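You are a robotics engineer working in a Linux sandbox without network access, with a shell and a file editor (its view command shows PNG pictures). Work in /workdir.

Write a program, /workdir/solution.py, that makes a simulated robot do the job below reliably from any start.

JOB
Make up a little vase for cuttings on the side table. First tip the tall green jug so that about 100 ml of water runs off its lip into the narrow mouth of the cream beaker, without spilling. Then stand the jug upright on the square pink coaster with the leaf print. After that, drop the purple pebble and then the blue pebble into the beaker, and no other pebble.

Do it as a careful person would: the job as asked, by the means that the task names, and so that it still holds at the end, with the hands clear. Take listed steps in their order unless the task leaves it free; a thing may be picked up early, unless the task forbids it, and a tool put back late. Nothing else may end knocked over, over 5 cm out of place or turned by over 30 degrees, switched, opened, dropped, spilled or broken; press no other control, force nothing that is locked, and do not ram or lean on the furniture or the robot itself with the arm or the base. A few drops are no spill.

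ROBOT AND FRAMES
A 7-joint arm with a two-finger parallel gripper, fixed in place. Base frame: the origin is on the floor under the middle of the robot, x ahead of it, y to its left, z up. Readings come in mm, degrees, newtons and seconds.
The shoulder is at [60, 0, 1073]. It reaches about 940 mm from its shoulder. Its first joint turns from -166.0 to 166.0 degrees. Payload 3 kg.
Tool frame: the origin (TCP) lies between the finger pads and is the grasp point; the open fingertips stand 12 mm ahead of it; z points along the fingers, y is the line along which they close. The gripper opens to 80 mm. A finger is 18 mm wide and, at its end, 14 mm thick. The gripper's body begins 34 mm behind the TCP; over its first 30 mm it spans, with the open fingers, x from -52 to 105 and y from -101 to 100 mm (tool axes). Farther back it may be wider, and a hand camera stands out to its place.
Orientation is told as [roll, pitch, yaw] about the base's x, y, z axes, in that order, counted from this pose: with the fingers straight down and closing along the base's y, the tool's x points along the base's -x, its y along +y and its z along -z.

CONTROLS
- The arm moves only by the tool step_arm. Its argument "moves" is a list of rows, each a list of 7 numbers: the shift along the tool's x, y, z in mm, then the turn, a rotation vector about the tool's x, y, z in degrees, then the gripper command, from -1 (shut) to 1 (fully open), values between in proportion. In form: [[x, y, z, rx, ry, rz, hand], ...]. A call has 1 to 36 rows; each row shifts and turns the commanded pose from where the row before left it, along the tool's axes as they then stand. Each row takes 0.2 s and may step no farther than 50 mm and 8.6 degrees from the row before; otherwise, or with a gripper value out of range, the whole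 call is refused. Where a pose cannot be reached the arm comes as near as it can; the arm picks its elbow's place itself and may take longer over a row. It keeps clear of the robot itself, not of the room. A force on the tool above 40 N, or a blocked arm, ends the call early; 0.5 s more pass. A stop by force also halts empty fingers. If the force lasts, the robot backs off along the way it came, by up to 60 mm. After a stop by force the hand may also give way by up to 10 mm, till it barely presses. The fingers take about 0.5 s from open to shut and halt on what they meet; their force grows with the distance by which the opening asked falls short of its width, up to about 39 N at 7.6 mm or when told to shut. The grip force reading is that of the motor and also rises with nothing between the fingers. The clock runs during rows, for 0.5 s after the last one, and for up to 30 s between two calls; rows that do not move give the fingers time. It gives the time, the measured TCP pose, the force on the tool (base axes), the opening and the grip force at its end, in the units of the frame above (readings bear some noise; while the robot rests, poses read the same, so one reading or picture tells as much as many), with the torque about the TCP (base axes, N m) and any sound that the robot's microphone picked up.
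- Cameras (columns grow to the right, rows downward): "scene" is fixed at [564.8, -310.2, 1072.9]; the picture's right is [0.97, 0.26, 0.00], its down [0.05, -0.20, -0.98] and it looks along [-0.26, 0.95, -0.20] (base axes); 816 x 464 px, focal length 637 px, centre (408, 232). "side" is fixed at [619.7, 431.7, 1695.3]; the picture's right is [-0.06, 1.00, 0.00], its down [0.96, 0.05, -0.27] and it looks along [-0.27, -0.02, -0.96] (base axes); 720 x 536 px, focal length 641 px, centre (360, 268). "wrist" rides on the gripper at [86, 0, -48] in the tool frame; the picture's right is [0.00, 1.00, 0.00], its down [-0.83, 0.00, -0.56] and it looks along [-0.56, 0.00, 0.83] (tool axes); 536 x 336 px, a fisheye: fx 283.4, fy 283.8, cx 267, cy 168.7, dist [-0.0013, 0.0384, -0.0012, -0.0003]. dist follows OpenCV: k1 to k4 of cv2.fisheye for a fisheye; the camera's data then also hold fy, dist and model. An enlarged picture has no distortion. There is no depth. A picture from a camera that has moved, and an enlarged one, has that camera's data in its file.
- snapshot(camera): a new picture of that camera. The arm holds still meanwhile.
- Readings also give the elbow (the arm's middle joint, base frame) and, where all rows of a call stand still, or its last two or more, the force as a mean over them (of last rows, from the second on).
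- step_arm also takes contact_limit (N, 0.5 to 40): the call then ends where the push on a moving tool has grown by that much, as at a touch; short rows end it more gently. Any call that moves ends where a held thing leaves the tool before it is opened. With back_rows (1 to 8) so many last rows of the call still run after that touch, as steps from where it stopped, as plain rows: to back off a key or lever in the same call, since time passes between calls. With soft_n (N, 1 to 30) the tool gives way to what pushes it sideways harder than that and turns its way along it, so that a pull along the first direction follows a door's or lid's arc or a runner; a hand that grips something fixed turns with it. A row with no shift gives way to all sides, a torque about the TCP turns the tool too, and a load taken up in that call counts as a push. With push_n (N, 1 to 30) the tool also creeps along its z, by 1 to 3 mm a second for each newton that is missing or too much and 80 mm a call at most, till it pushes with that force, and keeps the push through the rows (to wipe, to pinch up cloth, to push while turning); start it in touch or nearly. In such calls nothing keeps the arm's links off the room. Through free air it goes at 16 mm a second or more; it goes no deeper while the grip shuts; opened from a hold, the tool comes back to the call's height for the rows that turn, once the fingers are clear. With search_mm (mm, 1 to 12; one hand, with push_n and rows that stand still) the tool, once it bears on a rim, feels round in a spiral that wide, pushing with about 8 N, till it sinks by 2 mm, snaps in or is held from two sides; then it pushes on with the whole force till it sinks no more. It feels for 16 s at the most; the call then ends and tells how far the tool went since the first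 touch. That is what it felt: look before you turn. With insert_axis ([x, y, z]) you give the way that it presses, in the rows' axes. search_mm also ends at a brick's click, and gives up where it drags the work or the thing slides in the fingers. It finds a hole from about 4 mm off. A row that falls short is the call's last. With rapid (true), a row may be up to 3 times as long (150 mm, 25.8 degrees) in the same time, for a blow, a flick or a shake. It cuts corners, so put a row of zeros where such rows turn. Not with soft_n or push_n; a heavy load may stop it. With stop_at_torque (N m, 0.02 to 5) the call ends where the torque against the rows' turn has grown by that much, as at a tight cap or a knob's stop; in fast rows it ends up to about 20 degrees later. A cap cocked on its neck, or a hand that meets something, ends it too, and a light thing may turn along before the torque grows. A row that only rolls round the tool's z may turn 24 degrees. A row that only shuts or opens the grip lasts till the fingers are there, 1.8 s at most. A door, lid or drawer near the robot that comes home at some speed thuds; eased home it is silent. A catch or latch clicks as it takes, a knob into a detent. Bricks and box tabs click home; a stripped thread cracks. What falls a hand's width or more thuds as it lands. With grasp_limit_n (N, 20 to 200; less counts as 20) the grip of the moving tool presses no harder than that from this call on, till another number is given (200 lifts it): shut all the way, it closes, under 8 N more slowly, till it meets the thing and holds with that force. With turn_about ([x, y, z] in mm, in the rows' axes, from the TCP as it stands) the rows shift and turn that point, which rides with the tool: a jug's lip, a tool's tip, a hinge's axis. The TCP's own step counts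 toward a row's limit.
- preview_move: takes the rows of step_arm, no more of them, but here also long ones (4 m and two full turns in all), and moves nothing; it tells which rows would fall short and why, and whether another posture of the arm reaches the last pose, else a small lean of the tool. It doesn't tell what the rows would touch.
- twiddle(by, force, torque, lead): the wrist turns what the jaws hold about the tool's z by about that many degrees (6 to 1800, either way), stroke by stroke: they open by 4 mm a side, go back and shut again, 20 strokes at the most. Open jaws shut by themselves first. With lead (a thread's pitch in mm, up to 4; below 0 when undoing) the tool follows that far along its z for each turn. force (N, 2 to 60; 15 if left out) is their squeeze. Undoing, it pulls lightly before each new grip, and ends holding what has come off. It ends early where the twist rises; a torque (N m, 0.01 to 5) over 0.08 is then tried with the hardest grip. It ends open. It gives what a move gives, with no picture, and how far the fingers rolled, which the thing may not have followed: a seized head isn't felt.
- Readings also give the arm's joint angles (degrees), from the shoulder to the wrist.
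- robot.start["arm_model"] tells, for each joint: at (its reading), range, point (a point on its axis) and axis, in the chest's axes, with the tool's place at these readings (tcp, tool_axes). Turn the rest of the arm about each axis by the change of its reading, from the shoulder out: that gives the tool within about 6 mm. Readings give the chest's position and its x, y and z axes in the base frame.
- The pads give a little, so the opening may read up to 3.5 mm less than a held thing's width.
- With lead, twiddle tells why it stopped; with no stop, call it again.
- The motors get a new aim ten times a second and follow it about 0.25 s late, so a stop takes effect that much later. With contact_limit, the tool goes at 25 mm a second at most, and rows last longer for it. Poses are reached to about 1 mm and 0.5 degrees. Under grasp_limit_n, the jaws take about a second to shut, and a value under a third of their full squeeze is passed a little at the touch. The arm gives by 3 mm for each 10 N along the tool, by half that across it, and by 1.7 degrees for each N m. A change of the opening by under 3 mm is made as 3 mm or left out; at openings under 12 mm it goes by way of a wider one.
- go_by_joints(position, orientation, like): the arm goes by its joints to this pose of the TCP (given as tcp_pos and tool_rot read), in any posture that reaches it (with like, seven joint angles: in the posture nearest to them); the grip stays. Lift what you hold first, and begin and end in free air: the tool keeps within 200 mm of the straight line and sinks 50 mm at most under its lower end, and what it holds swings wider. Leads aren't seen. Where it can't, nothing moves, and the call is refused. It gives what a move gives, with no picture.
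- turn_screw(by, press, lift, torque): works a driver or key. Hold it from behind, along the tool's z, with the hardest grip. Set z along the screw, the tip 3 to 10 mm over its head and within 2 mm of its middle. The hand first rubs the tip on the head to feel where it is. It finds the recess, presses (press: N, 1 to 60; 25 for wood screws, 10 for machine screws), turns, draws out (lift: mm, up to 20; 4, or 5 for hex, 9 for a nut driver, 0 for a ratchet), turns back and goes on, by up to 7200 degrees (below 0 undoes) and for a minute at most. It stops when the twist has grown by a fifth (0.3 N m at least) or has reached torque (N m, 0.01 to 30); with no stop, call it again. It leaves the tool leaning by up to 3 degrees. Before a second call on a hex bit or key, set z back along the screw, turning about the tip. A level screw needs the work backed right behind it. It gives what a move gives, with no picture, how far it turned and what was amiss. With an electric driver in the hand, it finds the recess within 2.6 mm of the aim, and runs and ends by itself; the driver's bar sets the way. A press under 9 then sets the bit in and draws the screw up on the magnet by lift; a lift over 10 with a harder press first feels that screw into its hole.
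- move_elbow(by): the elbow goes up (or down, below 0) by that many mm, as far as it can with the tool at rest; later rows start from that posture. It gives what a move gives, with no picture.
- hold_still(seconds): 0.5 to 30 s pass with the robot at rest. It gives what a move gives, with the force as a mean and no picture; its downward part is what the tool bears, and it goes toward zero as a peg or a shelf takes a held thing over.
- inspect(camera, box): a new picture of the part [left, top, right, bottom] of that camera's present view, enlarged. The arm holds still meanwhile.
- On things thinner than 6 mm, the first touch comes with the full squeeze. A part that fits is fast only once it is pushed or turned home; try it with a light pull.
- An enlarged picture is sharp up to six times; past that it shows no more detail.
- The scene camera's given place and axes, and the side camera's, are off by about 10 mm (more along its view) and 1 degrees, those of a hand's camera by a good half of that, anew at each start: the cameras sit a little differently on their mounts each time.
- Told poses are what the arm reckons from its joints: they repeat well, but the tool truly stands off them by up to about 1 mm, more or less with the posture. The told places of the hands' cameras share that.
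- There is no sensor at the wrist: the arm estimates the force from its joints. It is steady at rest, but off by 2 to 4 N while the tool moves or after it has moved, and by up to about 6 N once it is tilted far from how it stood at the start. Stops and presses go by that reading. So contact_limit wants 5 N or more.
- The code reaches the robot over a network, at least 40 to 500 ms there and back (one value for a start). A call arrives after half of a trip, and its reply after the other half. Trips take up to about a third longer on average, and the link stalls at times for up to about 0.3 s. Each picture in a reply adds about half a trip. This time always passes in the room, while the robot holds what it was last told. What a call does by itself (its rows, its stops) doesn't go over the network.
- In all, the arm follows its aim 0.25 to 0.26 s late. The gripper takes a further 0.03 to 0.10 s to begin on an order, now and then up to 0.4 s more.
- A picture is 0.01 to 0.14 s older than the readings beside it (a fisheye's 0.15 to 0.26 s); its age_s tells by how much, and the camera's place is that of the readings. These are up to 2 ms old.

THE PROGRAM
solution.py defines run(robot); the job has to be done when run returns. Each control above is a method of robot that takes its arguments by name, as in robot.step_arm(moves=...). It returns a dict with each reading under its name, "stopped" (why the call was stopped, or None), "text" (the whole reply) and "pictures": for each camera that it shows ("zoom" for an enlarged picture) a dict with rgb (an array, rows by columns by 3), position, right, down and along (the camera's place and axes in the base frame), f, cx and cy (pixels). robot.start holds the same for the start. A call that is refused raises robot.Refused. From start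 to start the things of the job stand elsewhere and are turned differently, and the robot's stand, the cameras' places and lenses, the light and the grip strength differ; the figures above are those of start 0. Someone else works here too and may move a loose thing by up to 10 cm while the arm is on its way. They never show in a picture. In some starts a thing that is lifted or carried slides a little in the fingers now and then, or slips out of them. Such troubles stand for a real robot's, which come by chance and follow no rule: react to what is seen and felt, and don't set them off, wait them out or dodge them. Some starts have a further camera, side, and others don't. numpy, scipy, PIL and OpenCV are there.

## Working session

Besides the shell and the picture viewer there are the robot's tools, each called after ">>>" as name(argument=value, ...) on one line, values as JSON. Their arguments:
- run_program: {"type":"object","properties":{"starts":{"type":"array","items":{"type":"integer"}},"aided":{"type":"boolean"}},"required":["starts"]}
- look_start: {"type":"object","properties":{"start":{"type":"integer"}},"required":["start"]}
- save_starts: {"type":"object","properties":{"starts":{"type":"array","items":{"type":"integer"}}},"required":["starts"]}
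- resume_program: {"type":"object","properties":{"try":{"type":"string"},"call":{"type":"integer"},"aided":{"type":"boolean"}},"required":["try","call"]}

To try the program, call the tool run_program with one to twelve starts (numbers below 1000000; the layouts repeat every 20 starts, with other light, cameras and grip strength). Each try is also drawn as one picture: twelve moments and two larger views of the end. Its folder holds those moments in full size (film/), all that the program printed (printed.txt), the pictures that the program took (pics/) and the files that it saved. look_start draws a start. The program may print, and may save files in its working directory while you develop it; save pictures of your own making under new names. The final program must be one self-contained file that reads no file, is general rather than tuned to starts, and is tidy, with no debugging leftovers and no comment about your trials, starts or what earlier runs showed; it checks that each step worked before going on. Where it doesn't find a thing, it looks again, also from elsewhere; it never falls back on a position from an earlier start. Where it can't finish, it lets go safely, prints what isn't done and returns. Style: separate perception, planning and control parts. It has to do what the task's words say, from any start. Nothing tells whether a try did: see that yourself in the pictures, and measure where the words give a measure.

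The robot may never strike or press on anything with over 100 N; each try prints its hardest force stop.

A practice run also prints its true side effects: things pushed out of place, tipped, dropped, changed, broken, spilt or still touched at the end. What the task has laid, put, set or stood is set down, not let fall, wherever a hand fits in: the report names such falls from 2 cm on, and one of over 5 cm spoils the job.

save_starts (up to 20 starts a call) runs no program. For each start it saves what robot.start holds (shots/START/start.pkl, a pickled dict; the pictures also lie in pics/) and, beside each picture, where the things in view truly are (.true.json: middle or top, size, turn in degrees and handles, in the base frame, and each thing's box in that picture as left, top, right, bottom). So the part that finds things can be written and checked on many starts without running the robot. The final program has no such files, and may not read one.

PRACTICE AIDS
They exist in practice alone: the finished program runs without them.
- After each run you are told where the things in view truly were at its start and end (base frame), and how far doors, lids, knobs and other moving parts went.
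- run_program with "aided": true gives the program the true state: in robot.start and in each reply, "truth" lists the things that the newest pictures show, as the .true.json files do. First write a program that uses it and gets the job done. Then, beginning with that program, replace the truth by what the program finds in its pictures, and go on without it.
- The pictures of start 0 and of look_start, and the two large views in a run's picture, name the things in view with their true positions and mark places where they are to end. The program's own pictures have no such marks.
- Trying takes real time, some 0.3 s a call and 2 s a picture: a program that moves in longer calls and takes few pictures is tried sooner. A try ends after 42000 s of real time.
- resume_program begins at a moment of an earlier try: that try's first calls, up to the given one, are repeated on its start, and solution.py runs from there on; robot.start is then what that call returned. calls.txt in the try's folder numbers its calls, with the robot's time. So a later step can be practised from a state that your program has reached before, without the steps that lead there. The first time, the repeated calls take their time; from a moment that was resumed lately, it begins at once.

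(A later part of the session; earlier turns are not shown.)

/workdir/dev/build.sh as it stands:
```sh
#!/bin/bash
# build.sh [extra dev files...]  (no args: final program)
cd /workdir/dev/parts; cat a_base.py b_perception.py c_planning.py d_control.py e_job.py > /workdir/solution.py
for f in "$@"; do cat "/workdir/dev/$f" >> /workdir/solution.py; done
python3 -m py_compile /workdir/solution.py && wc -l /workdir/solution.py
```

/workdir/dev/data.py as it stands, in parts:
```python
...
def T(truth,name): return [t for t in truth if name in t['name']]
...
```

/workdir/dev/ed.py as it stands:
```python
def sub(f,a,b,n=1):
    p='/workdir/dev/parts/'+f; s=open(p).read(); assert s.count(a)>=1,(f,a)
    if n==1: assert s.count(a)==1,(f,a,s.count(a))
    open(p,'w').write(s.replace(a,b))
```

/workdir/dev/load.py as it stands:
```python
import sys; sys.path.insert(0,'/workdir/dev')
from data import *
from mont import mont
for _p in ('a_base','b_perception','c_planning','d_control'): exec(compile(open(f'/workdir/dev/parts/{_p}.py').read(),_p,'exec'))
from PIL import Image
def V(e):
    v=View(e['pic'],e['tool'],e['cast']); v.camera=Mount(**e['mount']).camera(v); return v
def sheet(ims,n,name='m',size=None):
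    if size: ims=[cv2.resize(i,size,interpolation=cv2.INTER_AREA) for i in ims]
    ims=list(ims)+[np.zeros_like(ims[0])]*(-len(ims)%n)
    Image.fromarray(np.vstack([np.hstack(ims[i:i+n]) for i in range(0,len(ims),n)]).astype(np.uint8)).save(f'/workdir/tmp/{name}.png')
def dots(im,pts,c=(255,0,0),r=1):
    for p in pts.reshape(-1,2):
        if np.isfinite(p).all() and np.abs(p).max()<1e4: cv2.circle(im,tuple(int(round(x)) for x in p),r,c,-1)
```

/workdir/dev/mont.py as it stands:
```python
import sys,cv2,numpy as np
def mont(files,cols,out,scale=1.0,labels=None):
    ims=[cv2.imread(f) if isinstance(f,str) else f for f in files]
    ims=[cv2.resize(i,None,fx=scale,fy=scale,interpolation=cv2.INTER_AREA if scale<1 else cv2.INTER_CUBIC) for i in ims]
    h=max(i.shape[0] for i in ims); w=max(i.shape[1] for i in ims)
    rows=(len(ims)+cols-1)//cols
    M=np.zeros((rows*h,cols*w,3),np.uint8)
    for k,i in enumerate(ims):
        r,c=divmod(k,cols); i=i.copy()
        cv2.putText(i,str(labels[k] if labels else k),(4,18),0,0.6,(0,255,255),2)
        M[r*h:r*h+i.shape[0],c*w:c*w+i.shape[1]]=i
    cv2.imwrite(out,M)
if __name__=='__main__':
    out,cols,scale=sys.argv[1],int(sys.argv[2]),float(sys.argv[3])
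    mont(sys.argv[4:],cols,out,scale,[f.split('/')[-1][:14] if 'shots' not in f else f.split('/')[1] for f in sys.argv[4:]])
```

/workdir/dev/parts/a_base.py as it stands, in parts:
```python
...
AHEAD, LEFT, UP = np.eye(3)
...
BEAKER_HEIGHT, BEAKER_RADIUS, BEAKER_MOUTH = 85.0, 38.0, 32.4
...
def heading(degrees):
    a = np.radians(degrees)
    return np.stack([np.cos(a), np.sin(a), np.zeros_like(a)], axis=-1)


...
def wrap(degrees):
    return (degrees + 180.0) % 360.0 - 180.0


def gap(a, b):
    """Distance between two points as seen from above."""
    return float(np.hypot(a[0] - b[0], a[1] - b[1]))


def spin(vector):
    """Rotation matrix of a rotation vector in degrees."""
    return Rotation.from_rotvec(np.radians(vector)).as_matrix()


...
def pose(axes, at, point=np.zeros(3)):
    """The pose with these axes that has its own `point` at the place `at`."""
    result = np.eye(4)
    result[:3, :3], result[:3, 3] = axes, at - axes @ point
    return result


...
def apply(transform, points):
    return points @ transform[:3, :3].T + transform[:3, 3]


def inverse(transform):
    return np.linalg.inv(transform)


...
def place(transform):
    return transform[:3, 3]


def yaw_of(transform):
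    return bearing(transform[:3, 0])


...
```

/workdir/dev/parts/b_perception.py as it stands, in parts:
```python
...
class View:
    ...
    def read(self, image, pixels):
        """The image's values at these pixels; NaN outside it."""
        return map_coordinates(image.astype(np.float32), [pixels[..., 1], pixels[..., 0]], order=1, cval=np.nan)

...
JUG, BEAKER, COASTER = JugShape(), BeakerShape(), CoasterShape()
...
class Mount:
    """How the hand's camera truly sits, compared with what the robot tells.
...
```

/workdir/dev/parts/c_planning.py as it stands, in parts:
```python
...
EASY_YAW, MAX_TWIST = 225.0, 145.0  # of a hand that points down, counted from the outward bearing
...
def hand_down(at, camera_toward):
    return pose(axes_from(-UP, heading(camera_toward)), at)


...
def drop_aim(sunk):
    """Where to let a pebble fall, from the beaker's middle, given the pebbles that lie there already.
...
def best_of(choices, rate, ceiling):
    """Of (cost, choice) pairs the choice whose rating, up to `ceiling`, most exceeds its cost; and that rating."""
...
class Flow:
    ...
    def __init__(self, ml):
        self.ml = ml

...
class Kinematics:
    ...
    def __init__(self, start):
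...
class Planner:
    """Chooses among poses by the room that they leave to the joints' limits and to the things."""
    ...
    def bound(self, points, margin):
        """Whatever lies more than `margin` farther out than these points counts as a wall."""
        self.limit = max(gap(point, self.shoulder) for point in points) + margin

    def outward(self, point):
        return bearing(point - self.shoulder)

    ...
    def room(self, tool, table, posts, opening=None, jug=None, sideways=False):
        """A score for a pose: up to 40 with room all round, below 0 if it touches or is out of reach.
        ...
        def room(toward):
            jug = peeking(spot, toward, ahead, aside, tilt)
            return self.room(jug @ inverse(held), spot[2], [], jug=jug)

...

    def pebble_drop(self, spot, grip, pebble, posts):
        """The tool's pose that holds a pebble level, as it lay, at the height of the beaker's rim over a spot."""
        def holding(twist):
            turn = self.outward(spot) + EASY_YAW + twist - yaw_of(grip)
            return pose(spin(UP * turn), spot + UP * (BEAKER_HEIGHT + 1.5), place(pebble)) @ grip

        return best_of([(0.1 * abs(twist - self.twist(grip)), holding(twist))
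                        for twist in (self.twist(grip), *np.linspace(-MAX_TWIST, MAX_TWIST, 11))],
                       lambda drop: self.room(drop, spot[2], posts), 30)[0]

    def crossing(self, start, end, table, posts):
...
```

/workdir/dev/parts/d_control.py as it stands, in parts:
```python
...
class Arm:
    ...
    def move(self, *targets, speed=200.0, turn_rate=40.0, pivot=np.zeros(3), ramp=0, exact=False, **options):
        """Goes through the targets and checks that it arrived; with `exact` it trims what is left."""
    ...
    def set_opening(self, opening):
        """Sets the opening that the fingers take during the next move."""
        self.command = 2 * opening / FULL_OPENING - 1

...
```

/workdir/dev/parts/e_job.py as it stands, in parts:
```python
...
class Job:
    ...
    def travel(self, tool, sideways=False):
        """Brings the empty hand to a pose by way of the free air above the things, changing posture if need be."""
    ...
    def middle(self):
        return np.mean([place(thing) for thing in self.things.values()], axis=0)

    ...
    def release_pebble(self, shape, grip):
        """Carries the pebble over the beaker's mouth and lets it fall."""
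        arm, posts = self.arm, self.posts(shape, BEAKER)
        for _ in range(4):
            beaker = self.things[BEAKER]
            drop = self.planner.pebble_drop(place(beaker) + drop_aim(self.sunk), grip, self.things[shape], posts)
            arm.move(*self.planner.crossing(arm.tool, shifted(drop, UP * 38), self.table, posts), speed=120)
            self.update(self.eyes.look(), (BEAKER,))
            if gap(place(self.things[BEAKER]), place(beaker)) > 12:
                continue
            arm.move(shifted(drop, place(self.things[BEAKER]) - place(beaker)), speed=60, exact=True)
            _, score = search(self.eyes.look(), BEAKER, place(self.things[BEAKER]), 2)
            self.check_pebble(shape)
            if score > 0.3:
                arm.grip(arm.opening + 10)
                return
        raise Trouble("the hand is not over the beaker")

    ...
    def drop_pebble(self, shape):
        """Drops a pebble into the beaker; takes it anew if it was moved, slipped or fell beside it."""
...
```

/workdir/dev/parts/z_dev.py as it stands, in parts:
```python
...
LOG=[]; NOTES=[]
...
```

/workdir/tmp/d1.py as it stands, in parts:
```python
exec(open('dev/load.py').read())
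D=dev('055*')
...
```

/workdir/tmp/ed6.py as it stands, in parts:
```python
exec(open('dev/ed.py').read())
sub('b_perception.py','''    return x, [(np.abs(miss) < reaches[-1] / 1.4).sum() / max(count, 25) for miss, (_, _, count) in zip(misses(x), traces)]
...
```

```bash
cd /workdir && python3 - <<'E'
exec(open('dev/load.py').read())
rows=[]
for d in sorted(glob.glob('runs/059*')):
    for h,o,a,c,t in pickle.load(open(d+'/rec.pkl','rb')):
        loc=apply(inverse(t),np.array(a['centre'])); dv=t[:3,:3].T@np.subtract(c['centre'],a['centre'])
        rows.append((gap(c['centre'],a['centre']),h,o,a['tilt'],*loc,wrap(2*(a['yaw']-yaw_of(t)))/2,np.degrees(np.arcsin(t[2,0])),dv[0],dv[1],c['tilt']))
R=np.array(rows); R=R[np.argsort(-R[:,0])]
np.set_printoptions(precision=1,suppress=True,linewidth=200)
print('d h open tilt x y z relyaw lean dx dy endtilt'); print(R[:22])
calm=R[R[:,0]<10]; print(len(calm)); 
import collections
print(collections.Counter(calm[:,3].tolist()).most_common(),collections.Counter(np.round(calm[:,8]).tolist()))
print(np.percentile(calm,[5,25,50,75,95],axis=0))
E
```

```text
d h open tilt x y z relyaw lean dx dy endtilt
[[ 91.7  62.   31.  168.   -1.4   1.6   6.3  44.2  -0.1  56.4 -72.2   0. ]
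 [ 90.8  83.   25.8   1.   -0.   -0.1   5.6  -0.3  -0.3  78.9 -46.2   0. ]
 [ 90.7  83.   25.3 168.   -0.6   0.2   4.   -0.1   0.1  25.  -87.    0. ]
 [ 87.3  83.   25.3   3.    0.7   0.2   5.    0.   -0.1 -31.   81.3   0. ]
 [ 74.3  62.   25.5   0.    1.1   0.    4.4   0.    0.    1.8  74.3   0. ]
 [ 61.2  45.   25.1 156.    0.3   0.2  13.6   0.7  -0.1  54.4 -28.2   0. ]
 [ 47.9  83.   26.1 167.   -1.   -0.1   5.  -15.1  -0.1  -6.3  47.2   0. ]
 [ 46.5  62.   25.2 168.   -0.9   0.1   4.8   0.9   0.   20.1 -41.9   0. ]
 [ 44.   45.   25.8   1.    0.5   0.3   4.7  -0.1  -0.3 -15.8  41.  168. ]
 [ 42.   83.   25.5   2.    0.8  -0.1   4.1   0.   -0.1 -36.5 -20.5 168. ]
 [ 40.5  45.   25.6   0.   -1.1   0.1   4.4  -0.3   0.2  -1.8  40.3 169. ]
 [ 38.5  62.   25.5   0.    0.6  -0.4   4.8   0.    0.1 -11.   36.8 169. ]
 [ 36.1  83.   25.5   0.   -0.4  -0.3   4.7   0.2   0.    4.3 -35.7 168. ]
 [ 33.7  83.   25.8   1.   -0.5   0.2   4.8  -1.1   0.   -2.4  33.6 168. ]
 [ 24.1  62.   26.2   2.    0.9  -1.6   5.2  13.4  -0.  -12.8 -20.6 168. ]
 [  8.6  45.   23.5  23.   -3.   -1.4  17.4  10.1  15.9 -17.1  -3.6   0. ]
 [  8.5  62.   25.5   1.    0.    0.    4.5  -1.6   0.    5.5   6.5   0. ]
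 [  6.3  45.   25.5 170.   -0.6   0.5   6.8   0.1  15.9 -18.3   2.3 168. ]
 [  6.1  45.   25.8   6.   -0.2  -0.5   5.8  -0.8   0.2   4.8  -3.4   0. ]
 [  6.1  62.   26.  170.    0.3  -0.4   3.9 -13.8   0.   -2.9   5.6 168. ]
 [  5.   45.   25.3 171.    0.6  -1.2   7.    0.9   0.1   4.9   0.2 168. ]
 [  5.   62.   28.3 170.   -1.1   1.1   5.   28.    0.    0.8  -5.2 168. ]]
69
[(0.0, 24), (1.0, 18), (168.0, 14), (170.0, 3), (167.0, 3), (171.0, 2), (23.0, 1), (6.0, 1), (169.0, 1), (166.0, 1), (2.0, 1)] Counter({0.0: 59, 16.0: 8, 24.0: 1, 32.0: 1})
[[  0.   45.   25.    0.   -1.8  -1.2   4.1 -30.   -0.2 -17.9  -3.4   0. ]
 [  0.   45.   25.5   0.   -0.5  -0.5   4.6  -0.8  -0.1  -0.8  -0.2   0. ]
 [  1.   62.   25.5   1.    0.   -0.    5.   -0.1   0.    0.    0.    0. ]
 [  2.2  83.   25.8 168.    0.5   0.5   5.8   0.2   0.1   0.1   0.4 168. ]
 [  6.1  83.   27.9 170.    1.    1.1   7.8  22.   15.9   3.    3.1 169. ]]
```

```bash
cd /workdir
python3 - <<'E'
exec(open('dev/ed.py').read())
sub('c_planning','''    def pebble_drop(self, spot, grip, pebble, posts):
        """The tool's pose that holds a pebble level, as it lay, at the height of the beaker's rim over a spot."""
        def holding(twist):
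            turn = self.outward(spot) + EASY_YAW + twist - yaw_of(grip)
            return pose(spin(UP * turn), spot + UP * (BEAKER_HEIGHT + 1.5), place(pebble)) @ grip

        return best_of([(0.1 * abs(twist - self.twist(grip)), holding(twist))
                        for twist in (self.twist(grip), *np.linspace(-MAX_TWIST, MAX_TWIST, 11))],
                       lambda drop: self.room(drop, spot[2], posts), 30)[0]
''','''    def pebble_drop(self, beaker, aim, grip, pebble, posts):
        """The tool's pose that holds a pebble level, as it lay, at the beaker's rim and by `aim` off its middle.

        Off the middle, the pebble is turned to lie along the wall rather than point at it.
        """
        def choice(twist):
            turn = self.outward(beaker) + EASY_YAW + twist - yaw_of(grip)
            cost = 0.1 * abs(twist - self.twist(grip)) + 2 * abs(aim @ heading(yaw_of(pebble) + turn))
            return cost, pose(spin(UP * turn), beaker + aim + UP * (BEAKER_HEIGHT + 1.5), place(pebble)) @ grip

        return best_of(map(choice, (self.twist(grip), *np.linspace(-MAX_TWIST, MAX_TWIST, 21))),
                       lambda drop: self.room(drop, beaker[2], posts), 30)[0]
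''')
sub('e_job',"self.planner.pebble_drop(place(beaker) + drop_aim(self.sunk), grip, self.things[shape], posts)","self.planner.pebble_drop(place(beaker), drop_aim(self.sunk), grip, self.things[shape], posts)")
E
cat dev/ed.py
cat > dev/resume.py <<'E'
# dev: on resume run dev/res.py
import os
def slot(name):
    for k in range(99):
        try: os.mkdir('/workdir/tmp/%s%d'%(name,k)); return k
        except FileExistsError: pass
_run2=run
def run(robot):
    if robot.start['time_s']<1: return _run2(robot)
    exec(open('/workdir/dev/res.py').read(),dict(globals(),robot=robot))
E
cat > dev/res.py <<'E'
G=Job.__init__.__globals__
k=slot('rslot'); mode,ax,ay=eval(open('/workdir/dev/resvar.txt').read())[k]
e=pickle.load(open('/workdir/runs/055_start306/dev.pkl','rb'))[0][44]
job=Job(robot); job.eyes.mount=Mount(**e['mount']); job.eyes.cast=e['cast']; job.arm.command=2*36/80-1
job.things={s:e['things'][s.name] for s in (JUG,BEAKER,COASTER,BLUE,GREY) if s.name in e['things']}
job.table=place(job.things[BEAKER])[2]; job.planner.bound([place(job.things[s]) for s in (JUG,BEAKER)],60); job.dropped=1
def ins(tr): return ' '.join('%d,%d,%d/%d/%d'%(*(np.array(t['centre'])-[344,610,690]),t.get('tilt') or 0,t['yaw']%180) for t in tr if 'pebble' in t['name'] and gap(t['centre'],[344,610])<36)
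G['drop_aim']=lambda s:np.array([ax,ay,0.])
pd=Planner.pebble_drop
if mode=='rad': Planner.pebble_drop=lambda s,b,a,*r:pd(s,b+a,a*0,*r)
if mode=='x': Planner.pebble_drop=lambda s,b,a,*r:pd(s,b+a,LEFT*12,*r)@np.eye(4)-pose(np.zeros((3,3)),LEFT*12)+np.diag([0,0,0,1.])
import io,contextlib
with contextlib.redirect_stdout(io.StringIO()): job.drop_pebble(BLUE)
r=[x for x in LOG if 'release_pebble' in x['tag']][-1]
print(mode,ax,ay,'rel',ins(r['truth']),'>',ins(LOG[-1]['truth']))
E
echo "[('rad',1.8,-10.9),('tan',1.8,-10.9),('rad',1.2,-11.2),('tan',1.2,-11.2),('rad',2.4,-10.6),('tan',2.4,-10.6)]" > dev/resvar.txt; rm -rf tmp/rslot*; dev/build.sh parts/z_dev.py resume.py
```

```text
def sub(f,a,b,n=1):
    p='/workdir/dev/parts/'+f; s=open(p).read(); assert s.count(a)>=1,(f,a)
    if n==1: assert s.count(a)==1,(f,a,s.count(a))
    open(p,'w').write(s.replace(a,b))
1680 /workdir/solution.py
Traceback (most recent call last):
  File "<stdin>", line 2, in <module>
  File "<string>", line 2, in sub
FileNotFoundError: [Errno 2] No such file or directory: '/workdir/dev/parts/c_planning'
```

>>> resume_program(try="055_start306", call=142, aided=true)

```text
start 306: the program crashed; ended at 248 s after 12 calls; force stops 0; side effects: my stone is still touched; picture: runs/060_start306/film.png
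truly, at the start (base frame, mm): enamel jug middle [526.0, 425.0, 805.0], turned -47.0 degrees; stoneware beaker middle [344.0, 610.0, 732.0], turned -142.0 degrees; printed coaster middle [594.0, 675.0, 692.0], turned -6.0 degrees; polished pebble middle [462.0, 540.0, 699.0], turned 3.0 degrees; polished pebble middle [384.0, 529.0, 699.0], turned 82.0 degrees
truly, at the end (base frame, mm): enamel jug middle [585.0, 650.0, 810.0], turned 155.0 degrees; stoneware beaker middle [344.0, 610.0, 732.0], turned -142.0 degrees; printed coaster middle [594.0, 675.0, 692.0], turned -6.0 degrees; polished pebble middle [346.0, 596.0, 703.0], turned 27.0 degrees; polished pebble middle [381.0, 517.0, 743.0], turned 81.0 degrees; side table middle [497.0, 564.0, 347.0], turned -135.0 degrees; polished pebble middle [469.0, 719.0, 699.0], turned -135.0 degrees
Traceback (most recent call last):
  File "solution.py", line 1680, in run
    exec(open('/workdir/dev/res.py').read(),dict(globals(),robot=robot))
    ~~~~^^^^^^^^^^^^^^^^^^^^^^^^^^^^^^^^^^^^^^^^^^^^^^^^^^^^^^^^^^^^^^^^
  File "<string>", line 13, in <module>
  File "solution.py", line 1581, in drop_pebble
    self.release_pebble(shape, grip)
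    ~~~~~~~~~~~~~~~~~~~^^^^^^^^^^^^^
  File "solution.py", line 1534, in release_pebble
    drop = self.planner.pebble_drop(place(beaker) + drop_aim(self.sunk), grip, self.things[shape], posts)
  File "<string>", line 10, in <lambda>
ValueError: operands could not be broadcast together with shapes (3,) (4,4)
```

```bash
cd /workdir && python3 - <<'E'
exec(open('dev/ed.py').read())
sub('c_planning.py','''    def pebble_drop(self, spot, grip, pebble, posts):
        """The tool's pose that holds a pebble level, as it lay, at the height of the beaker's rim over a spot."""
        def holding(twist):
            turn = self.outward(spot) + EASY_YAW + twist - yaw_of(grip)
            return pose(spin(UP * turn), spot + UP * (BEAKER_HEIGHT + 1.5), place(pebble)) @ grip

        return best_of([(0.1 * abs(twist - self.twist(grip)), holding(twist))
                        for twist in (self.twist(grip), *np.linspace(-MAX_TWIST, MAX_TWIST, 11))],
                       lambda drop: self.room(drop, spot[2], posts), 30)[0]
''','''    def pebble_drop(self, beaker, aim, grip, pebble, posts):
        """The tool's pose that holds a pebble level, as it lay, at the beaker's rim and by `aim` off its middle.

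        Off the middle, the pebble is turned to lie along the wall rather than point at it.
        """
        def choice(twist):
            turn = self.outward(beaker) + EASY_YAW + twist - yaw_of(grip)
            cost = 0.1 * abs(twist - self.twist(grip)) + 2 * abs(aim @ heading(yaw_of(pebble) + turn))
            return cost, pose(spin(UP * turn), beaker + aim + UP * (BEAKER_HEIGHT + 1.5), place(pebble)) @ grip

        return best_of(map(choice, (self.twist(grip), *np.linspace(-MAX_TWIST, MAX_TWIST, 21))),
                       lambda drop: self.room(drop, beaker[2], posts), 30)[0]
''')
sub('e_job.py',"self.planner.pebble_drop(place(beaker) + drop_aim(self.sunk), grip, self.things[shape], posts)","self.planner.pebble_drop(place(beaker), drop_aim(self.sunk), grip, self.things[shape], posts)")
E
sed -i "/mode=='x'/d" dev/res.py; rm -rf tmp/rslot*; dev/build.sh parts/z_dev.py resume.py
```

```text
1683 /workdir/solution.py
```

>>> resume_program(try="055_start306", call=142, aided=true)

```text
start 306: the program ran to its end; ended at 279 s after 34 calls; force stops 0; side effects: spilled 30 ml or g; something was spilt; picture: runs/061_start306/film.png
truly, at the start (base frame, mm): enamel jug middle [526.0, 425.0, 805.0], turned -47.0 degrees; stoneware beaker middle [344.0, 610.0, 732.0], turned -142.0 degrees; printed coaster middle [594.0, 675.0, 692.0], turned -6.0 degrees; polished pebble middle [462.0, 540.0, 699.0], turned 3.0 degrees; polished pebble middle [384.0, 529.0, 699.0], turned 82.0 degrees
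truly, at the end (base frame, mm): enamel jug middle [585.0, 650.0, 810.0], turned 155.0 degrees; stoneware beaker middle [344.0, 609.0, 732.0], turned -142.0 degrees; polished pebble middle [337.0, 619.0, 710.0], turned 104.0 degrees; polished pebble middle [469.0, 719.0, 699.0], turned -135.0 degrees
rad 1.8 -10.9 rel -1,-13,96/0/88 > -7,9,20/46/104
```

>>> resume_program(try="055_start306", call=142, aided=true)

```text
start 306: the program ran to its end; ended at 264 s after 23 calls; force stops 0; side effects: none; picture: runs/062_start306/film.png
truly, at the start (base frame, mm): enamel jug middle [526.0, 425.0, 805.0], turned -47.0 degrees; stoneware beaker middle [344.0, 610.0, 732.0], turned -142.0 degrees; printed coaster middle [594.0, 675.0, 692.0], turned -6.0 degrees; polished pebble middle [462.0, 540.0, 699.0], turned 3.0 degrees; polished pebble middle [384.0, 529.0, 699.0], turned 82.0 degrees
truly, at the end (base frame, mm): enamel jug middle [585.0, 650.0, 810.0], turned 155.0 degrees; stoneware beaker middle [344.0, 609.0, 732.0], turned -142.0 degrees; polished pebble middle [349.0, 624.0, 708.0], turned -25.0 degrees; polished pebble middle [469.0, 719.0, 699.0], turned -135.0 degrees; side table middle [497.0, 564.0, 347.0], turned -135.0 degrees
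tan 1.8 -10.9 rel 2,-10,95/5/2 > 5,14,18/38/155
```

>>> resume_program(try="055_start306", call=142, aided=true)

```text
start 306: the program ran to its end; ended at 263 s after 23 calls; force stops 0; side effects: spilled 8 ml or g; something was spilt; picture: runs/063_start306/film.png
truly, at the start (base frame, mm): enamel jug middle [526.0, 425.0, 805.0], turned -47.0 degrees; stoneware beaker middle [344.0, 610.0, 732.0], turned -142.0 degrees; printed coaster middle [594.0, 675.0, 692.0], turned -6.0 degrees; polished pebble middle [462.0, 540.0, 699.0], turned 3.0 degrees; polished pebble middle [384.0, 529.0, 699.0], turned 82.0 degrees
truly, at the end (base frame, mm): enamel jug middle [585.0, 650.0, 810.0], turned 155.0 degrees; stoneware beaker middle [344.0, 609.0, 732.0], turned -142.0 degrees; polished pebble middle [336.0, 625.0, 711.0], turned -74.0 degrees; polished pebble middle [469.0, 719.0, 699.0], turned -135.0 degrees
rad 1.2 -11.2 rel 0,-13,96/0/88 > -8,15,21/99/106
```

>>> resume_program(try="055_start306", call=142, aided=true)

```text
start 306: the program ran to its end; ended at 264 s after 23 calls; force stops 0; side effects: none; picture: runs/064_start306/film.png
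truly, at the start (base frame, mm): enamel jug middle [526.0, 425.0, 805.0], turned -47.0 degrees; stoneware beaker middle [344.0, 610.0, 732.0], turned -142.0 degrees; printed coaster middle [594.0, 675.0, 692.0], turned -6.0 degrees; polished pebble middle [462.0, 540.0, 699.0], turned 3.0 degrees; polished pebble middle [384.0, 529.0, 699.0], turned 82.0 degrees
truly, at the end (base frame, mm): enamel jug middle [585.0, 650.0, 810.0], turned 155.0 degrees; stoneware beaker middle [344.0, 609.0, 732.0], turned -142.0 degrees; polished pebble middle [345.0, 624.0, 708.0], turned -7.0 degrees; polished pebble middle [469.0, 719.0, 699.0], turned -135.0 degrees; side table middle [497.0, 564.0, 347.0], turned -135.0 degrees
tan 1.2 -11.2 rel 1,-11,96/0/13 > 1,14,18/47/173
```

>>> resume_program(try="055_start306", call=142, aided=true)

```text
start 306: the program ran to its end; ended at 263 s after 23 calls; force stops 0; side effects: spilled 106 ml or g; something was spilt; picture: runs/065_start306/film.png
truly, at the start (base frame, mm): enamel jug middle [526.0, 425.0, 805.0], turned -47.0 degrees; stoneware beaker middle [344.0, 610.0, 732.0], turned -142.0 degrees; printed coaster middle [594.0, 675.0, 692.0], turned -6.0 degrees; polished pebble middle [462.0, 540.0, 699.0], turned 3.0 degrees; polished pebble middle [384.0, 529.0, 699.0], turned 82.0 degrees
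truly, at the end (base frame, mm): enamel jug middle [585.0, 650.0, 810.0], turned 155.0 degrees; stoneware beaker middle [344.0, 610.0, 732.0], turned -142.0 degrees; polished pebble middle [347.0, 596.0, 703.0], turned 31.0 degrees; polished pebble middle [337.0, 618.0, 710.0], turned 81.0 degrees; polished pebble middle [469.0, 719.0, 699.0], turned -135.0 degrees
rad 2.4 -10.6 rel 1,-12,96/0/88 > 3,-14,14/166/31 -7,8,20/46/81
```

>>> resume_program(try="055_start306", call=142, aided=true)

```text
start 306: the program ran to its end; ended at 265 s after 24 calls; force stops 0; side effects: spilled 105 ml or g; something was spilt; picture: runs/066_start306/film.png
truly, at the start (base frame, mm): enamel jug middle [526.0, 425.0, 805.0], turned -47.0 degrees; stoneware beaker middle [344.0, 610.0, 732.0], turned -142.0 degrees; printed coaster middle [594.0, 675.0, 692.0], turned -6.0 degrees; polished pebble middle [462.0, 540.0, 699.0], turned 3.0 degrees; polished pebble middle [384.0, 529.0, 699.0], turned 82.0 degrees
truly, at the end (base frame, mm): enamel jug middle [585.0, 650.0, 810.0], turned 155.0 degrees; stoneware beaker middle [344.0, 609.0, 732.0], turned -142.0 degrees; polished pebble middle [348.0, 596.0, 703.0], turned 32.0 degrees; polished pebble middle [346.0, 624.0, 708.0], turned -10.0 degrees; polished pebble middle [469.0, 719.0, 699.0], turned -135.0 degrees; side table middle [497.0, 564.0, 347.0], turned -135.0 degrees
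tan 2.4 -10.6 rel 2,-10,96/0/3 > 4,-14,13/168/32 2,14,18/52/170
```

```bash
cd /workdir
python3 - <<'E'
s=open('dev/res.py').read()
s=s.replace("import io,","v={'par':np.array([2,-12,0.]),'cross':np.array([12,2,0.])}.get(mode)\nif v is not None: Planner.pebble_drop=lambda s,b,a,*r:pd(s,b+a-v,v,*r)\nimport io,")
open('dev/res.py','w').write(s)
E
echo "[('par',0,1),('cross',0,1),('par',-2,16),('par',2.4,-13),('par',0.5,2),('cross',0.5,2),('par',-1,15),('par',1.6,-13),('par',0,6),('cross',0,6),('par',-1,7),('cross',-1,7)]" > dev/resvar.txt; rm -rf tmp/rslot*
```

```text
(no output)
```

>>> resume_program(try="055_start306", call=142, aided=true)

```text
start 306: the program ran to its end; ended at 263 s after 23 calls; force stops 0; side effects: none; picture: runs/067_start306/film.png
truly, at the start (base frame, mm): enamel jug middle [526.0, 425.0, 805.0], turned -47.0 degrees; stoneware beaker middle [344.0, 610.0, 732.0], turned -142.0 degrees; printed coaster middle [594.0, 675.0, 692.0], turned -6.0 degrees; polished pebble middle [462.0, 540.0, 699.0], turned 3.0 degrees; polished pebble middle [384.0, 529.0, 699.0], turned 82.0 degrees
truly, at the end (base frame, mm): enamel jug middle [585.0, 650.0, 810.0], turned 155.0 degrees; stoneware beaker middle [344.0, 610.0, 732.0], turned -142.0 degrees; polished pebble middle [341.0, 626.0, 705.0], turned 14.0 degrees; polished pebble middle [469.0, 719.0, 699.0], turned -135.0 degrees; side table middle [497.0, 564.0, 347.0], turned -135.0 degrees
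par 0 1 rel -1,2,95/0/13 > -3,16,15/136/14
```

>>> resume_program(try="055_start306", call=142, aided=true)

```text
start 306: the program ran to its end; ended at 263 s after 23 calls; force stops 0; side effects: none; picture: runs/068_start306/film.png
truly, at the start (base frame, mm): enamel jug middle [526.0, 425.0, 805.0], turned -47.0 degrees; stoneware beaker middle [344.0, 610.0, 732.0], turned -142.0 degrees; printed coaster middle [594.0, 675.0, 692.0], turned -6.0 degrees; polished pebble middle [462.0, 540.0, 699.0], turned 3.0 degrees; polished pebble middle [384.0, 529.0, 699.0], turned 82.0 degrees
truly, at the end (base frame, mm): enamel jug middle [585.0, 650.0, 810.0], turned 155.0 degrees; stoneware beaker middle [344.0, 610.0, 732.0], turned -142.0 degrees; polished pebble middle [339.0, 626.0, 709.0], turned -67.0 degrees; polished pebble middle [469.0, 719.0, 699.0], turned -135.0 degrees
cross 0 1 rel -1,0,97/0/91 > -5,16,19/128/113
```

>>> resume_program(try="055_start306", call=142, aided=true)

```text
start 306: the program ran to its end; ended at 264 s after 23 calls; force stops 0; side effects: none; picture: runs/069_start306/film.png
truly, at the start (base frame, mm): enamel jug middle [526.0, 425.0, 805.0], turned -47.0 degrees; stoneware beaker middle [344.0, 610.0, 732.0], turned -142.0 degrees; printed coaster middle [594.0, 675.0, 692.0], turned -6.0 degrees; polished pebble middle [462.0, 540.0, 699.0], turned 3.0 degrees; polished pebble middle [384.0, 529.0, 699.0], turned 82.0 degrees
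truly, at the end (base frame, mm): enamel jug middle [585.0, 650.0, 810.0], turned 155.0 degrees; stoneware beaker middle [344.0, 609.0, 732.0], turned -142.0 degrees; polished pebble middle [342.0, 624.0, 708.0], turned 10.0 degrees; polished pebble middle [469.0, 719.0, 699.0], turned -135.0 degrees; side table middle [497.0, 564.0, 347.0], turned -135.0 degrees
par -2 16 rel -2,17,96/0/4 > -2,14,18/46/10
```

>>> resume_program(try="055_start306", call=142, aided=true)

```text
start 306: the program ran to its end; ended at 265 s after 24 calls; force stops 0; side effects: spilled 105 ml or g; something was spilt; picture: runs/070_start306/film.png
truly, at the start (base frame, mm): enamel jug middle [526.0, 425.0, 805.0], turned -47.0 degrees; stoneware beaker middle [344.0, 610.0, 732.0], turned -142.0 degrees; printed coaster middle [594.0, 675.0, 692.0], turned -6.0 degrees; polished pebble middle [462.0, 540.0, 699.0], turned 3.0 degrees; polished pebble middle [384.0, 529.0, 699.0], turned 82.0 degrees
truly, at the end (base frame, mm): enamel jug middle [585.0, 650.0, 810.0], turned 155.0 degrees; stoneware beaker middle [344.0, 609.0, 732.0], turned -142.0 degrees; polished pebble middle [346.0, 596.0, 703.0], turned 26.0 degrees; polished pebble middle [344.0, 624.0, 708.0], turned -9.0 degrees; polished pebble middle [469.0, 719.0, 699.0], turned -135.0 degrees; side table middle [497.0, 564.0, 347.0], turned -135.0 degrees
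par 2.4 -13 rel 2,-13,96/2/2 > 2,-14,13/168/26 0,14,18/49/171
```

>>> resume_program(try="055_start306", call=142, aided=true)

```text
start 306: the program ran to its end; ended at 265 s after 24 calls; force stops 0; side effects: spilled 104 ml or g; something was spilt; picture: runs/071_start306/film.png
truly, at the start (base frame, mm): enamel jug middle [526.0, 425.0, 805.0], turned -47.0 degrees; stoneware beaker middle [344.0, 610.0, 732.0], turned -142.0 degrees; printed coaster middle [594.0, 675.0, 692.0], turned -6.0 degrees; polished pebble middle [462.0, 540.0, 699.0], turned 3.0 degrees; polished pebble middle [384.0, 529.0, 699.0], turned 82.0 degrees
truly, at the end (base frame, mm): enamel jug middle [585.0, 650.0, 810.0], turned 155.0 degrees; stoneware beaker middle [344.0, 610.0, 732.0], turned -142.0 degrees; polished pebble middle [347.0, 598.0, 703.0], turned 15.0 degrees; polished pebble middle [346.0, 624.0, 708.0], turned -9.0 degrees; polished pebble middle [469.0, 719.0, 699.0], turned -135.0 degrees; side table middle [497.0, 564.0, 347.0], turned -135.0 degrees
par 0.5 2 rel 1,4,92/10/3 > 3,-12,13/169/15 2,14,18/60/171
```

>>> resume_program(try="055_start306", call=142, aided=true)

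```text
start 306: the program ran to its end; ended at 264 s after 24 calls; force stops 0; side effects: spilled 9 ml or g; something was spilt; picture: runs/072_start306/film.png
truly, at the start (base frame, mm): enamel jug middle [526.0, 425.0, 805.0], turned -47.0 degrees; stoneware beaker middle [344.0, 610.0, 732.0], turned -142.0 degrees; printed coaster middle [594.0, 675.0, 692.0], turned -6.0 degrees; polished pebble middle [462.0, 540.0, 699.0], turned 3.0 degrees; polished pebble middle [384.0, 529.0, 699.0], turned 82.0 degrees
truly, at the end (base frame, mm): enamel jug middle [585.0, 650.0, 810.0], turned 155.0 degrees; stoneware beaker middle [344.0, 610.0, 732.0], turned -142.0 degrees; polished pebble middle [331.0, 622.0, 711.0], turned -30.0 degrees; polished pebble middle [469.0, 719.0, 699.0], turned -135.0 degrees
cross 0.5 2 rel -1,2,96/1/101 > -13,12,21/107/150
```

>>> resume_program(try="055_start306", call=142, aided=true)

```text
start 306: the program ran to its end; ended at 263 s after 23 calls; force stops 0; side effects: none; picture: runs/073_start306/film.png
truly, at the start (base frame, mm): enamel jug middle [526.0, 425.0, 805.0], turned -47.0 degrees; stoneware beaker middle [344.0, 610.0, 732.0], turned -142.0 degrees; printed coaster middle [594.0, 675.0, 692.0], turned -6.0 degrees; polished pebble middle [462.0, 540.0, 699.0], turned 3.0 degrees; polished pebble middle [384.0, 529.0, 699.0], turned 82.0 degrees
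truly, at the end (base frame, mm): enamel jug middle [585.0, 650.0, 810.0], turned 155.0 degrees; stoneware beaker middle [344.0, 610.0, 732.0], turned -142.0 degrees; polished pebble middle [341.0, 622.0, 705.0], turned 9.0 degrees; polished pebble middle [469.0, 719.0, 699.0], turned -135.0 degrees; side table middle [497.0, 564.0, 347.0], turned -135.0 degrees
par -1 15 rel -2,14,96/1/14 > -3,12,15/14/9
```

>>> resume_program(try="055_start306", call=142, aided=true)

```text
start 306: the program ran to its end; ended at 264 s after 23 calls; force stops 0; side effects: spilled 105 ml or g; something was spilt; picture: runs/074_start306/film.png
truly, at the start (base frame, mm): enamel jug middle [526.0, 425.0, 805.0], turned -47.0 degrees; stoneware beaker middle [344.0, 610.0, 732.0], turned -142.0 degrees; printed coaster middle [594.0, 675.0, 692.0], turned -6.0 degrees; polished pebble middle [462.0, 540.0, 699.0], turned 3.0 degrees; polished pebble middle [384.0, 529.0, 699.0], turned 82.0 degrees
truly, at the end (base frame, mm): enamel jug middle [585.0, 650.0, 810.0], turned 155.0 degrees; stoneware beaker middle [343.0, 610.0, 732.0], turned -142.0 degrees; polished pebble middle [349.0, 598.0, 703.0], turned 26.0 degrees; polished pebble middle [335.0, 624.0, 707.0], turned 30.0 degrees; polished pebble middle [469.0, 719.0, 699.0], turned -135.0 degrees; side table middle [497.0, 564.0, 347.0], turned -135.0 degrees
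par 1.6 -13 rel 2,-13,96/1/3 > 5,-12,13/168/26 -9,14,17/74/30
```

```bash
cd /workdir
for d in $(ls -d runs/06[1-9]* runs/07*); do echo "$(basename $d|cut -c1-3) $(stat -c %y $d/solution.py | cut -c12-19) $(stat -c %y $d/film.png | cut -c12-19) $(for f in $(ls -tr $d/pics/*.png | tail -5); do stat -c %y $f | cut -c15-19; done | tr '\n' ' ') $(cat $d/printed.txt | cut -c1-30)"; done
```

```text
061 22:51:48 00:00:00 00:00 00:00 00:00 00:00 00:00  rad 1.8 -10.9 rel -1,-13,96/0/
062 22:56:01 00:00:00 00:00 00:00 00:00 00:00 00:00  tan 1.8 -10.9 rel 2,-10,95/5/2
063 22:58:52 00:00:00 00:00 00:00 00:00 00:00 00:00  rad 1.2 -11.2 rel 0,-13,96/0/8
064 23:01:29 00:00:00 00:00 00:00 00:00 00:00 00:00  tan 1.2 -11.2 rel 1,-11,96/0/1
065 23:03:46 00:00:00 00:00 00:00 00:00 00:00 00:00  rad 2.4 -10.6 rel 1,-12,96/0/8
066 23:09:24 00:00:00 00:00 00:00 00:00 00:00 00:00  tan 2.4 -10.6 rel 2,-10,96/0/3
067 00:03:40 00:00:00 00:00 00:00 00:00 00:00 00:00  par 0 1 rel -1,2,95/0/13 > -3,
068 00:06:30 00:00:00 00:00 00:00 00:00 00:00 00:00  cross 0 1 rel -1,0,97/0/91 > -
069 00:09:21 00:00:00 00:00 00:00 00:00 00:00 00:00  par -2 16 rel -2,17,96/0/4 > -
070 00:12:12 00:00:00 00:00 00:00 00:00 00:00 00:00  par 2.4 -13 rel 2,-13,96/2/2 >
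071 00:18:32 00:00:00 00:00 00:00 00:00 00:00 00:00  par 0.5 2 rel 1,4,92/10/3 > 3,
072 00:25:41 00:00:00 00:00 00:00 00:00 00:00 00:00  cross 0.5 2 rel -1,2,96/1/101 
073 00:29:23 00:00:00 00:00 00:00 00:00 00:00 00:00  par -1 15 rel -2,14,96/1/14 > 
074 00:32:30 00:00:00 00:00 00:00 00:00 00:00 00:00  par 1.6 -13 rel 2,-13,96/1/3 >
```

```bash
cd /workdir && ls runs/063_start306/pics runs/063_start306/film | tr '\n' ' '; python3 - <<'E'
from PIL import Image
import glob,numpy as np
ims=[]
for r in ('064','063','072','061','070','074'):
    f=sorted(glob.glob(f'/workdir/runs/{r}_start306/pics/*wrist.png'))[-1]
    ims.append(np.array(Image.open(f).convert('RGB').crop((147,68,387,268)).resize((480,400),Image.LANCZOS)))
Image.fromarray(np.vstack([np.hstack(ims[:3]),np.hstack(ims[3:])])).save('/workdir/tmp/m.png')
E
```

```text
runs/063_start306/film: 00_229s.png 01_229s.png 02_242s.png 03_242s.png 04_242s.png 05_242s.png 06_255s.png 07_255s.png 08_255s.png 09_255s.png 10_263s.png 11_263s.png  runs/063_start306/pics: 176_wrist.json 176_wrist.png 179_wrist.json 179_wrist.png 183_wrist.json 183_wrist.png 189_wrist.json 189_wrist.png 193_wrist.json 193_wrist.png 197_wrist.json 197_wrist.png 198_zoom.json 198_zoom.png 
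```

View /workdir/tmp/m.png

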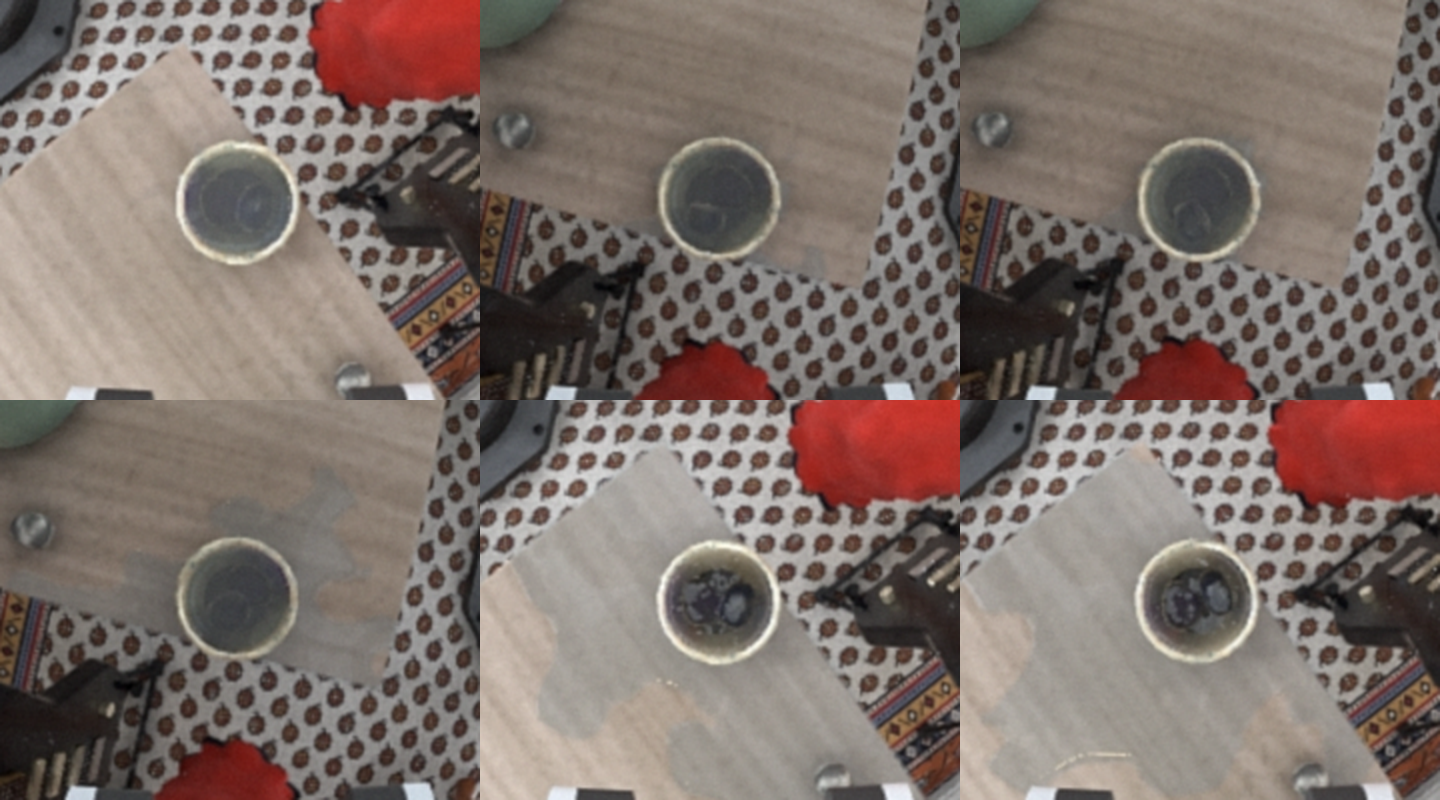

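```bash
cd /workdir && cp dev/res.py dev/res306.py && cat > dev/res.py <<'E'
e=pickle.load(open('/workdir/runs/055_start306/dev.pkl','rb'))[0][44]
job=Job(robot); job.eyes.mount=Mount(**e['mount']); job.eyes.cast=e['cast']; arm=job.arm; arm.command=-1.0
job.table=690.; b=np.array([344,610,690.]); d=heading(-17.)
yaw=-17+180
def at(s,z): return hand_down(b+d*s+UP*z,yaw)
job.travel(at(-70,150)); arm.move(at(-70,60))
def clock(f,*a,**k):
    t,s=time.time(),arm.readings['time_s']; f(*a,**k); return '%.1f'%((time.time()-t)/(arm.readings['time_s']-s))
print('rest',clock(arm.rest,1.0))
s=-47.
for v in (10,30,80,200):
    arm.move(at(s-25,60),speed=60); s+=8 if v<100 else 16
    a=clock(arm.move,at(s,60),speed=v); c=clock(arm.rest,1.0)
    tr=robot.snapshot(camera='wrist')['truth']
    print(v,a,c,[t['centre'][:2] for t in tr if 'beaker' in t['name']],end='; ')
arm.move(at(s-25,60),at(s-25,200))
E
```

```text
(no output)
```

>>> resume_program(try="055_start306", call=142, aided=true)

```text
start 306: the program ran to its end; ended at 263 s after 20 calls; force stops 0; side effects: spilled 68 ml or g; something was spilt; picture: runs/075_start306/film.png
truly, at the start (base frame, mm): enamel jug middle [526.0, 425.0, 805.0], turned -47.0 degrees; stoneware beaker middle [344.0, 610.0, 732.0], turned -142.0 degrees; printed coaster middle [594.0, 675.0, 692.0], turned -6.0 degrees; polished pebble middle [462.0, 540.0, 699.0], turned 3.0 degrees; polished pebble middle [384.0, 529.0, 699.0], turned 82.0 degrees
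truly, at the end (base frame, mm): enamel jug middle [585.0, 650.0, 810.0], turned 155.0 degrees; stoneware beaker middle [380.0, 599.0, 732.0], turned -143.0 degrees; polished pebble middle [384.0, 529.0, 699.0], turned 82.0 degrees; polished pebble middle [469.0, 719.0, 699.0], turned -135.0 degrees; side table middle [497.0, 564.0, 347.0], turned -135.0 degrees
rest 3.0
10 4.3 5.4 [[351.0, 608.0]]; 30 2.9 4.5 [[357.0, 606.0]]; 80 16.8 9.3 [[365.0, 604.0]]; 200 18.7 44.5 [[380.0, 599.0]];
```

```bash
cd /workdir
cat > dev/res.py <<'E'
e=pickle.load(open('/workdir/runs/055_start306/dev.pkl','rb'))[0][44]
job=Job(robot); job.eyes.mount=Mount(**e['mount']); job.eyes.cast=e['cast']; arm=job.arm; arm.set_opening(25.5)
job.table=690.; b=np.array([344,609.7,690.]); yaw=-87
def at(depth,dy=0): return hand_down(b+heading(yaw+90)*dy+UP*(85+12-depth),yaw)
job.travel(at(-30))
def clock(f,*a,**k):
    t,s=time.time(),arm.readings['time_s']; f(*a,**k); return '%.0f'%((time.time()-t)/(arm.readings['time_s']-s))
for depth,dy,op in ((5,0,44),(10,0,42),(15,0,40),(20,0,38),(25,0,36),(15,1.5,40),(15,-1.5,40),(10,2,42)):
    try: arm.move(at(depth,dy),speed=20,exact=True,contact_limit=6)
    except Trouble: print('touch',np.round(97-(place(arm.tool)[2]-690),1))
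    f0=np.array(arm.readings['force']); a=clock(arm.grip,op,2); r=arm.readings
    print((depth,dy),a,r['opening'],r['gripper_force'],np.round(r['force']-f0).tolist(),clock(arm.grip,25.5,2),end='; ')
arm.move(at(-30),speed=40)
E
```

```text
(no output)
```

>>> resume_program(try="055_start306", call=142, aided=true)

```text
start 306: the program crashed; ended at 264 s after 12 calls; force stops 1, the hardest at 40 N; side effects: my beaker is still touched; picture: runs/076_start306/film.png
truly, at the start (base frame, mm): enamel jug middle [526.0, 425.0, 805.0], turned -47.0 degrees; stoneware beaker middle [344.0, 610.0, 732.0], turned -142.0 degrees; printed coaster middle [594.0, 675.0, 692.0], turned -6.0 degrees; polished pebble middle [462.0, 540.0, 699.0], turned 3.0 degrees; polished pebble middle [384.0, 529.0, 699.0], turned 82.0 degrees
truly, at the end (base frame, mm): enamel jug middle [585.0, 650.0, 810.0], turned 155.0 degrees; stoneware beaker middle [344.0, 610.0, 733.0], turned -142.0 degrees; printed coaster middle [594.0, 675.0, 692.0], turned -6.0 degrees; polished pebble middle [384.0, 529.0, 699.0], turned 82.0 degrees; polished pebble middle [469.0, 719.0, 699.0], turned -135.0 degrees; side table middle [497.0, 564.0, 347.0], turned -135.0 degrees
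(5, 0) 4 35.7 0.0 [0.0, 0.0, 0.0] 5; (10, 0) 4 35.0 0.1 [-0.0, -0.0, 0.0] 11; (15, 0) 4 34.7 0.1 [-0.0, -1.0, 0.0] 5; STOP grip/follow/drive 263.6 stopped in row 1: the force on the tool passed its limit at 40 N (the readings are from af
trouble@ grip/follow/drive 264 stopped in row 1: the force on the tool passed its limit at 40 N (the 
Traceback (most recent call last):
  File "solution.py", line 1683, in run
    exec(open('/workdir/dev/res.py').read(),dict(globals(),robot=robot))
    ~~~~^^^^^^^^^^^^^^^^^^^^^^^^^^^^^^^^^^^^^^^^^^^^^^^^^^^^^^^^^^^^^^^^
  File "<string>", line 11, in <module>
  File "<string>", line 7, in clock
  File "solution.py", line 1082, in grip
    self.follow([self.tool] * rows, **options)
    ~~~~~~~~~~~^^^^^^^^^^^^^^^^^^^^^^^^^^^^^^^
  File "solution.py", line 1054, in follow
    self.drive("step_arm", moves=rows[first:first + MAX_ROWS], **options)
    ~~~~~~~~~~^^^^^^^^^^^^^^^^^^^^^^^^^^^^^^^^^^^^^^^^^^^^^^^^^^^^^^^^^^^
  File "solution.py", line 1029, in drive
    raise Trouble(self.readings["stopped"])
<run_path>.Trouble: stopped in row 1: the force on the tool passed its limit at 40 N (the readings are from after the stop); the commanded pose is now the measured one
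```

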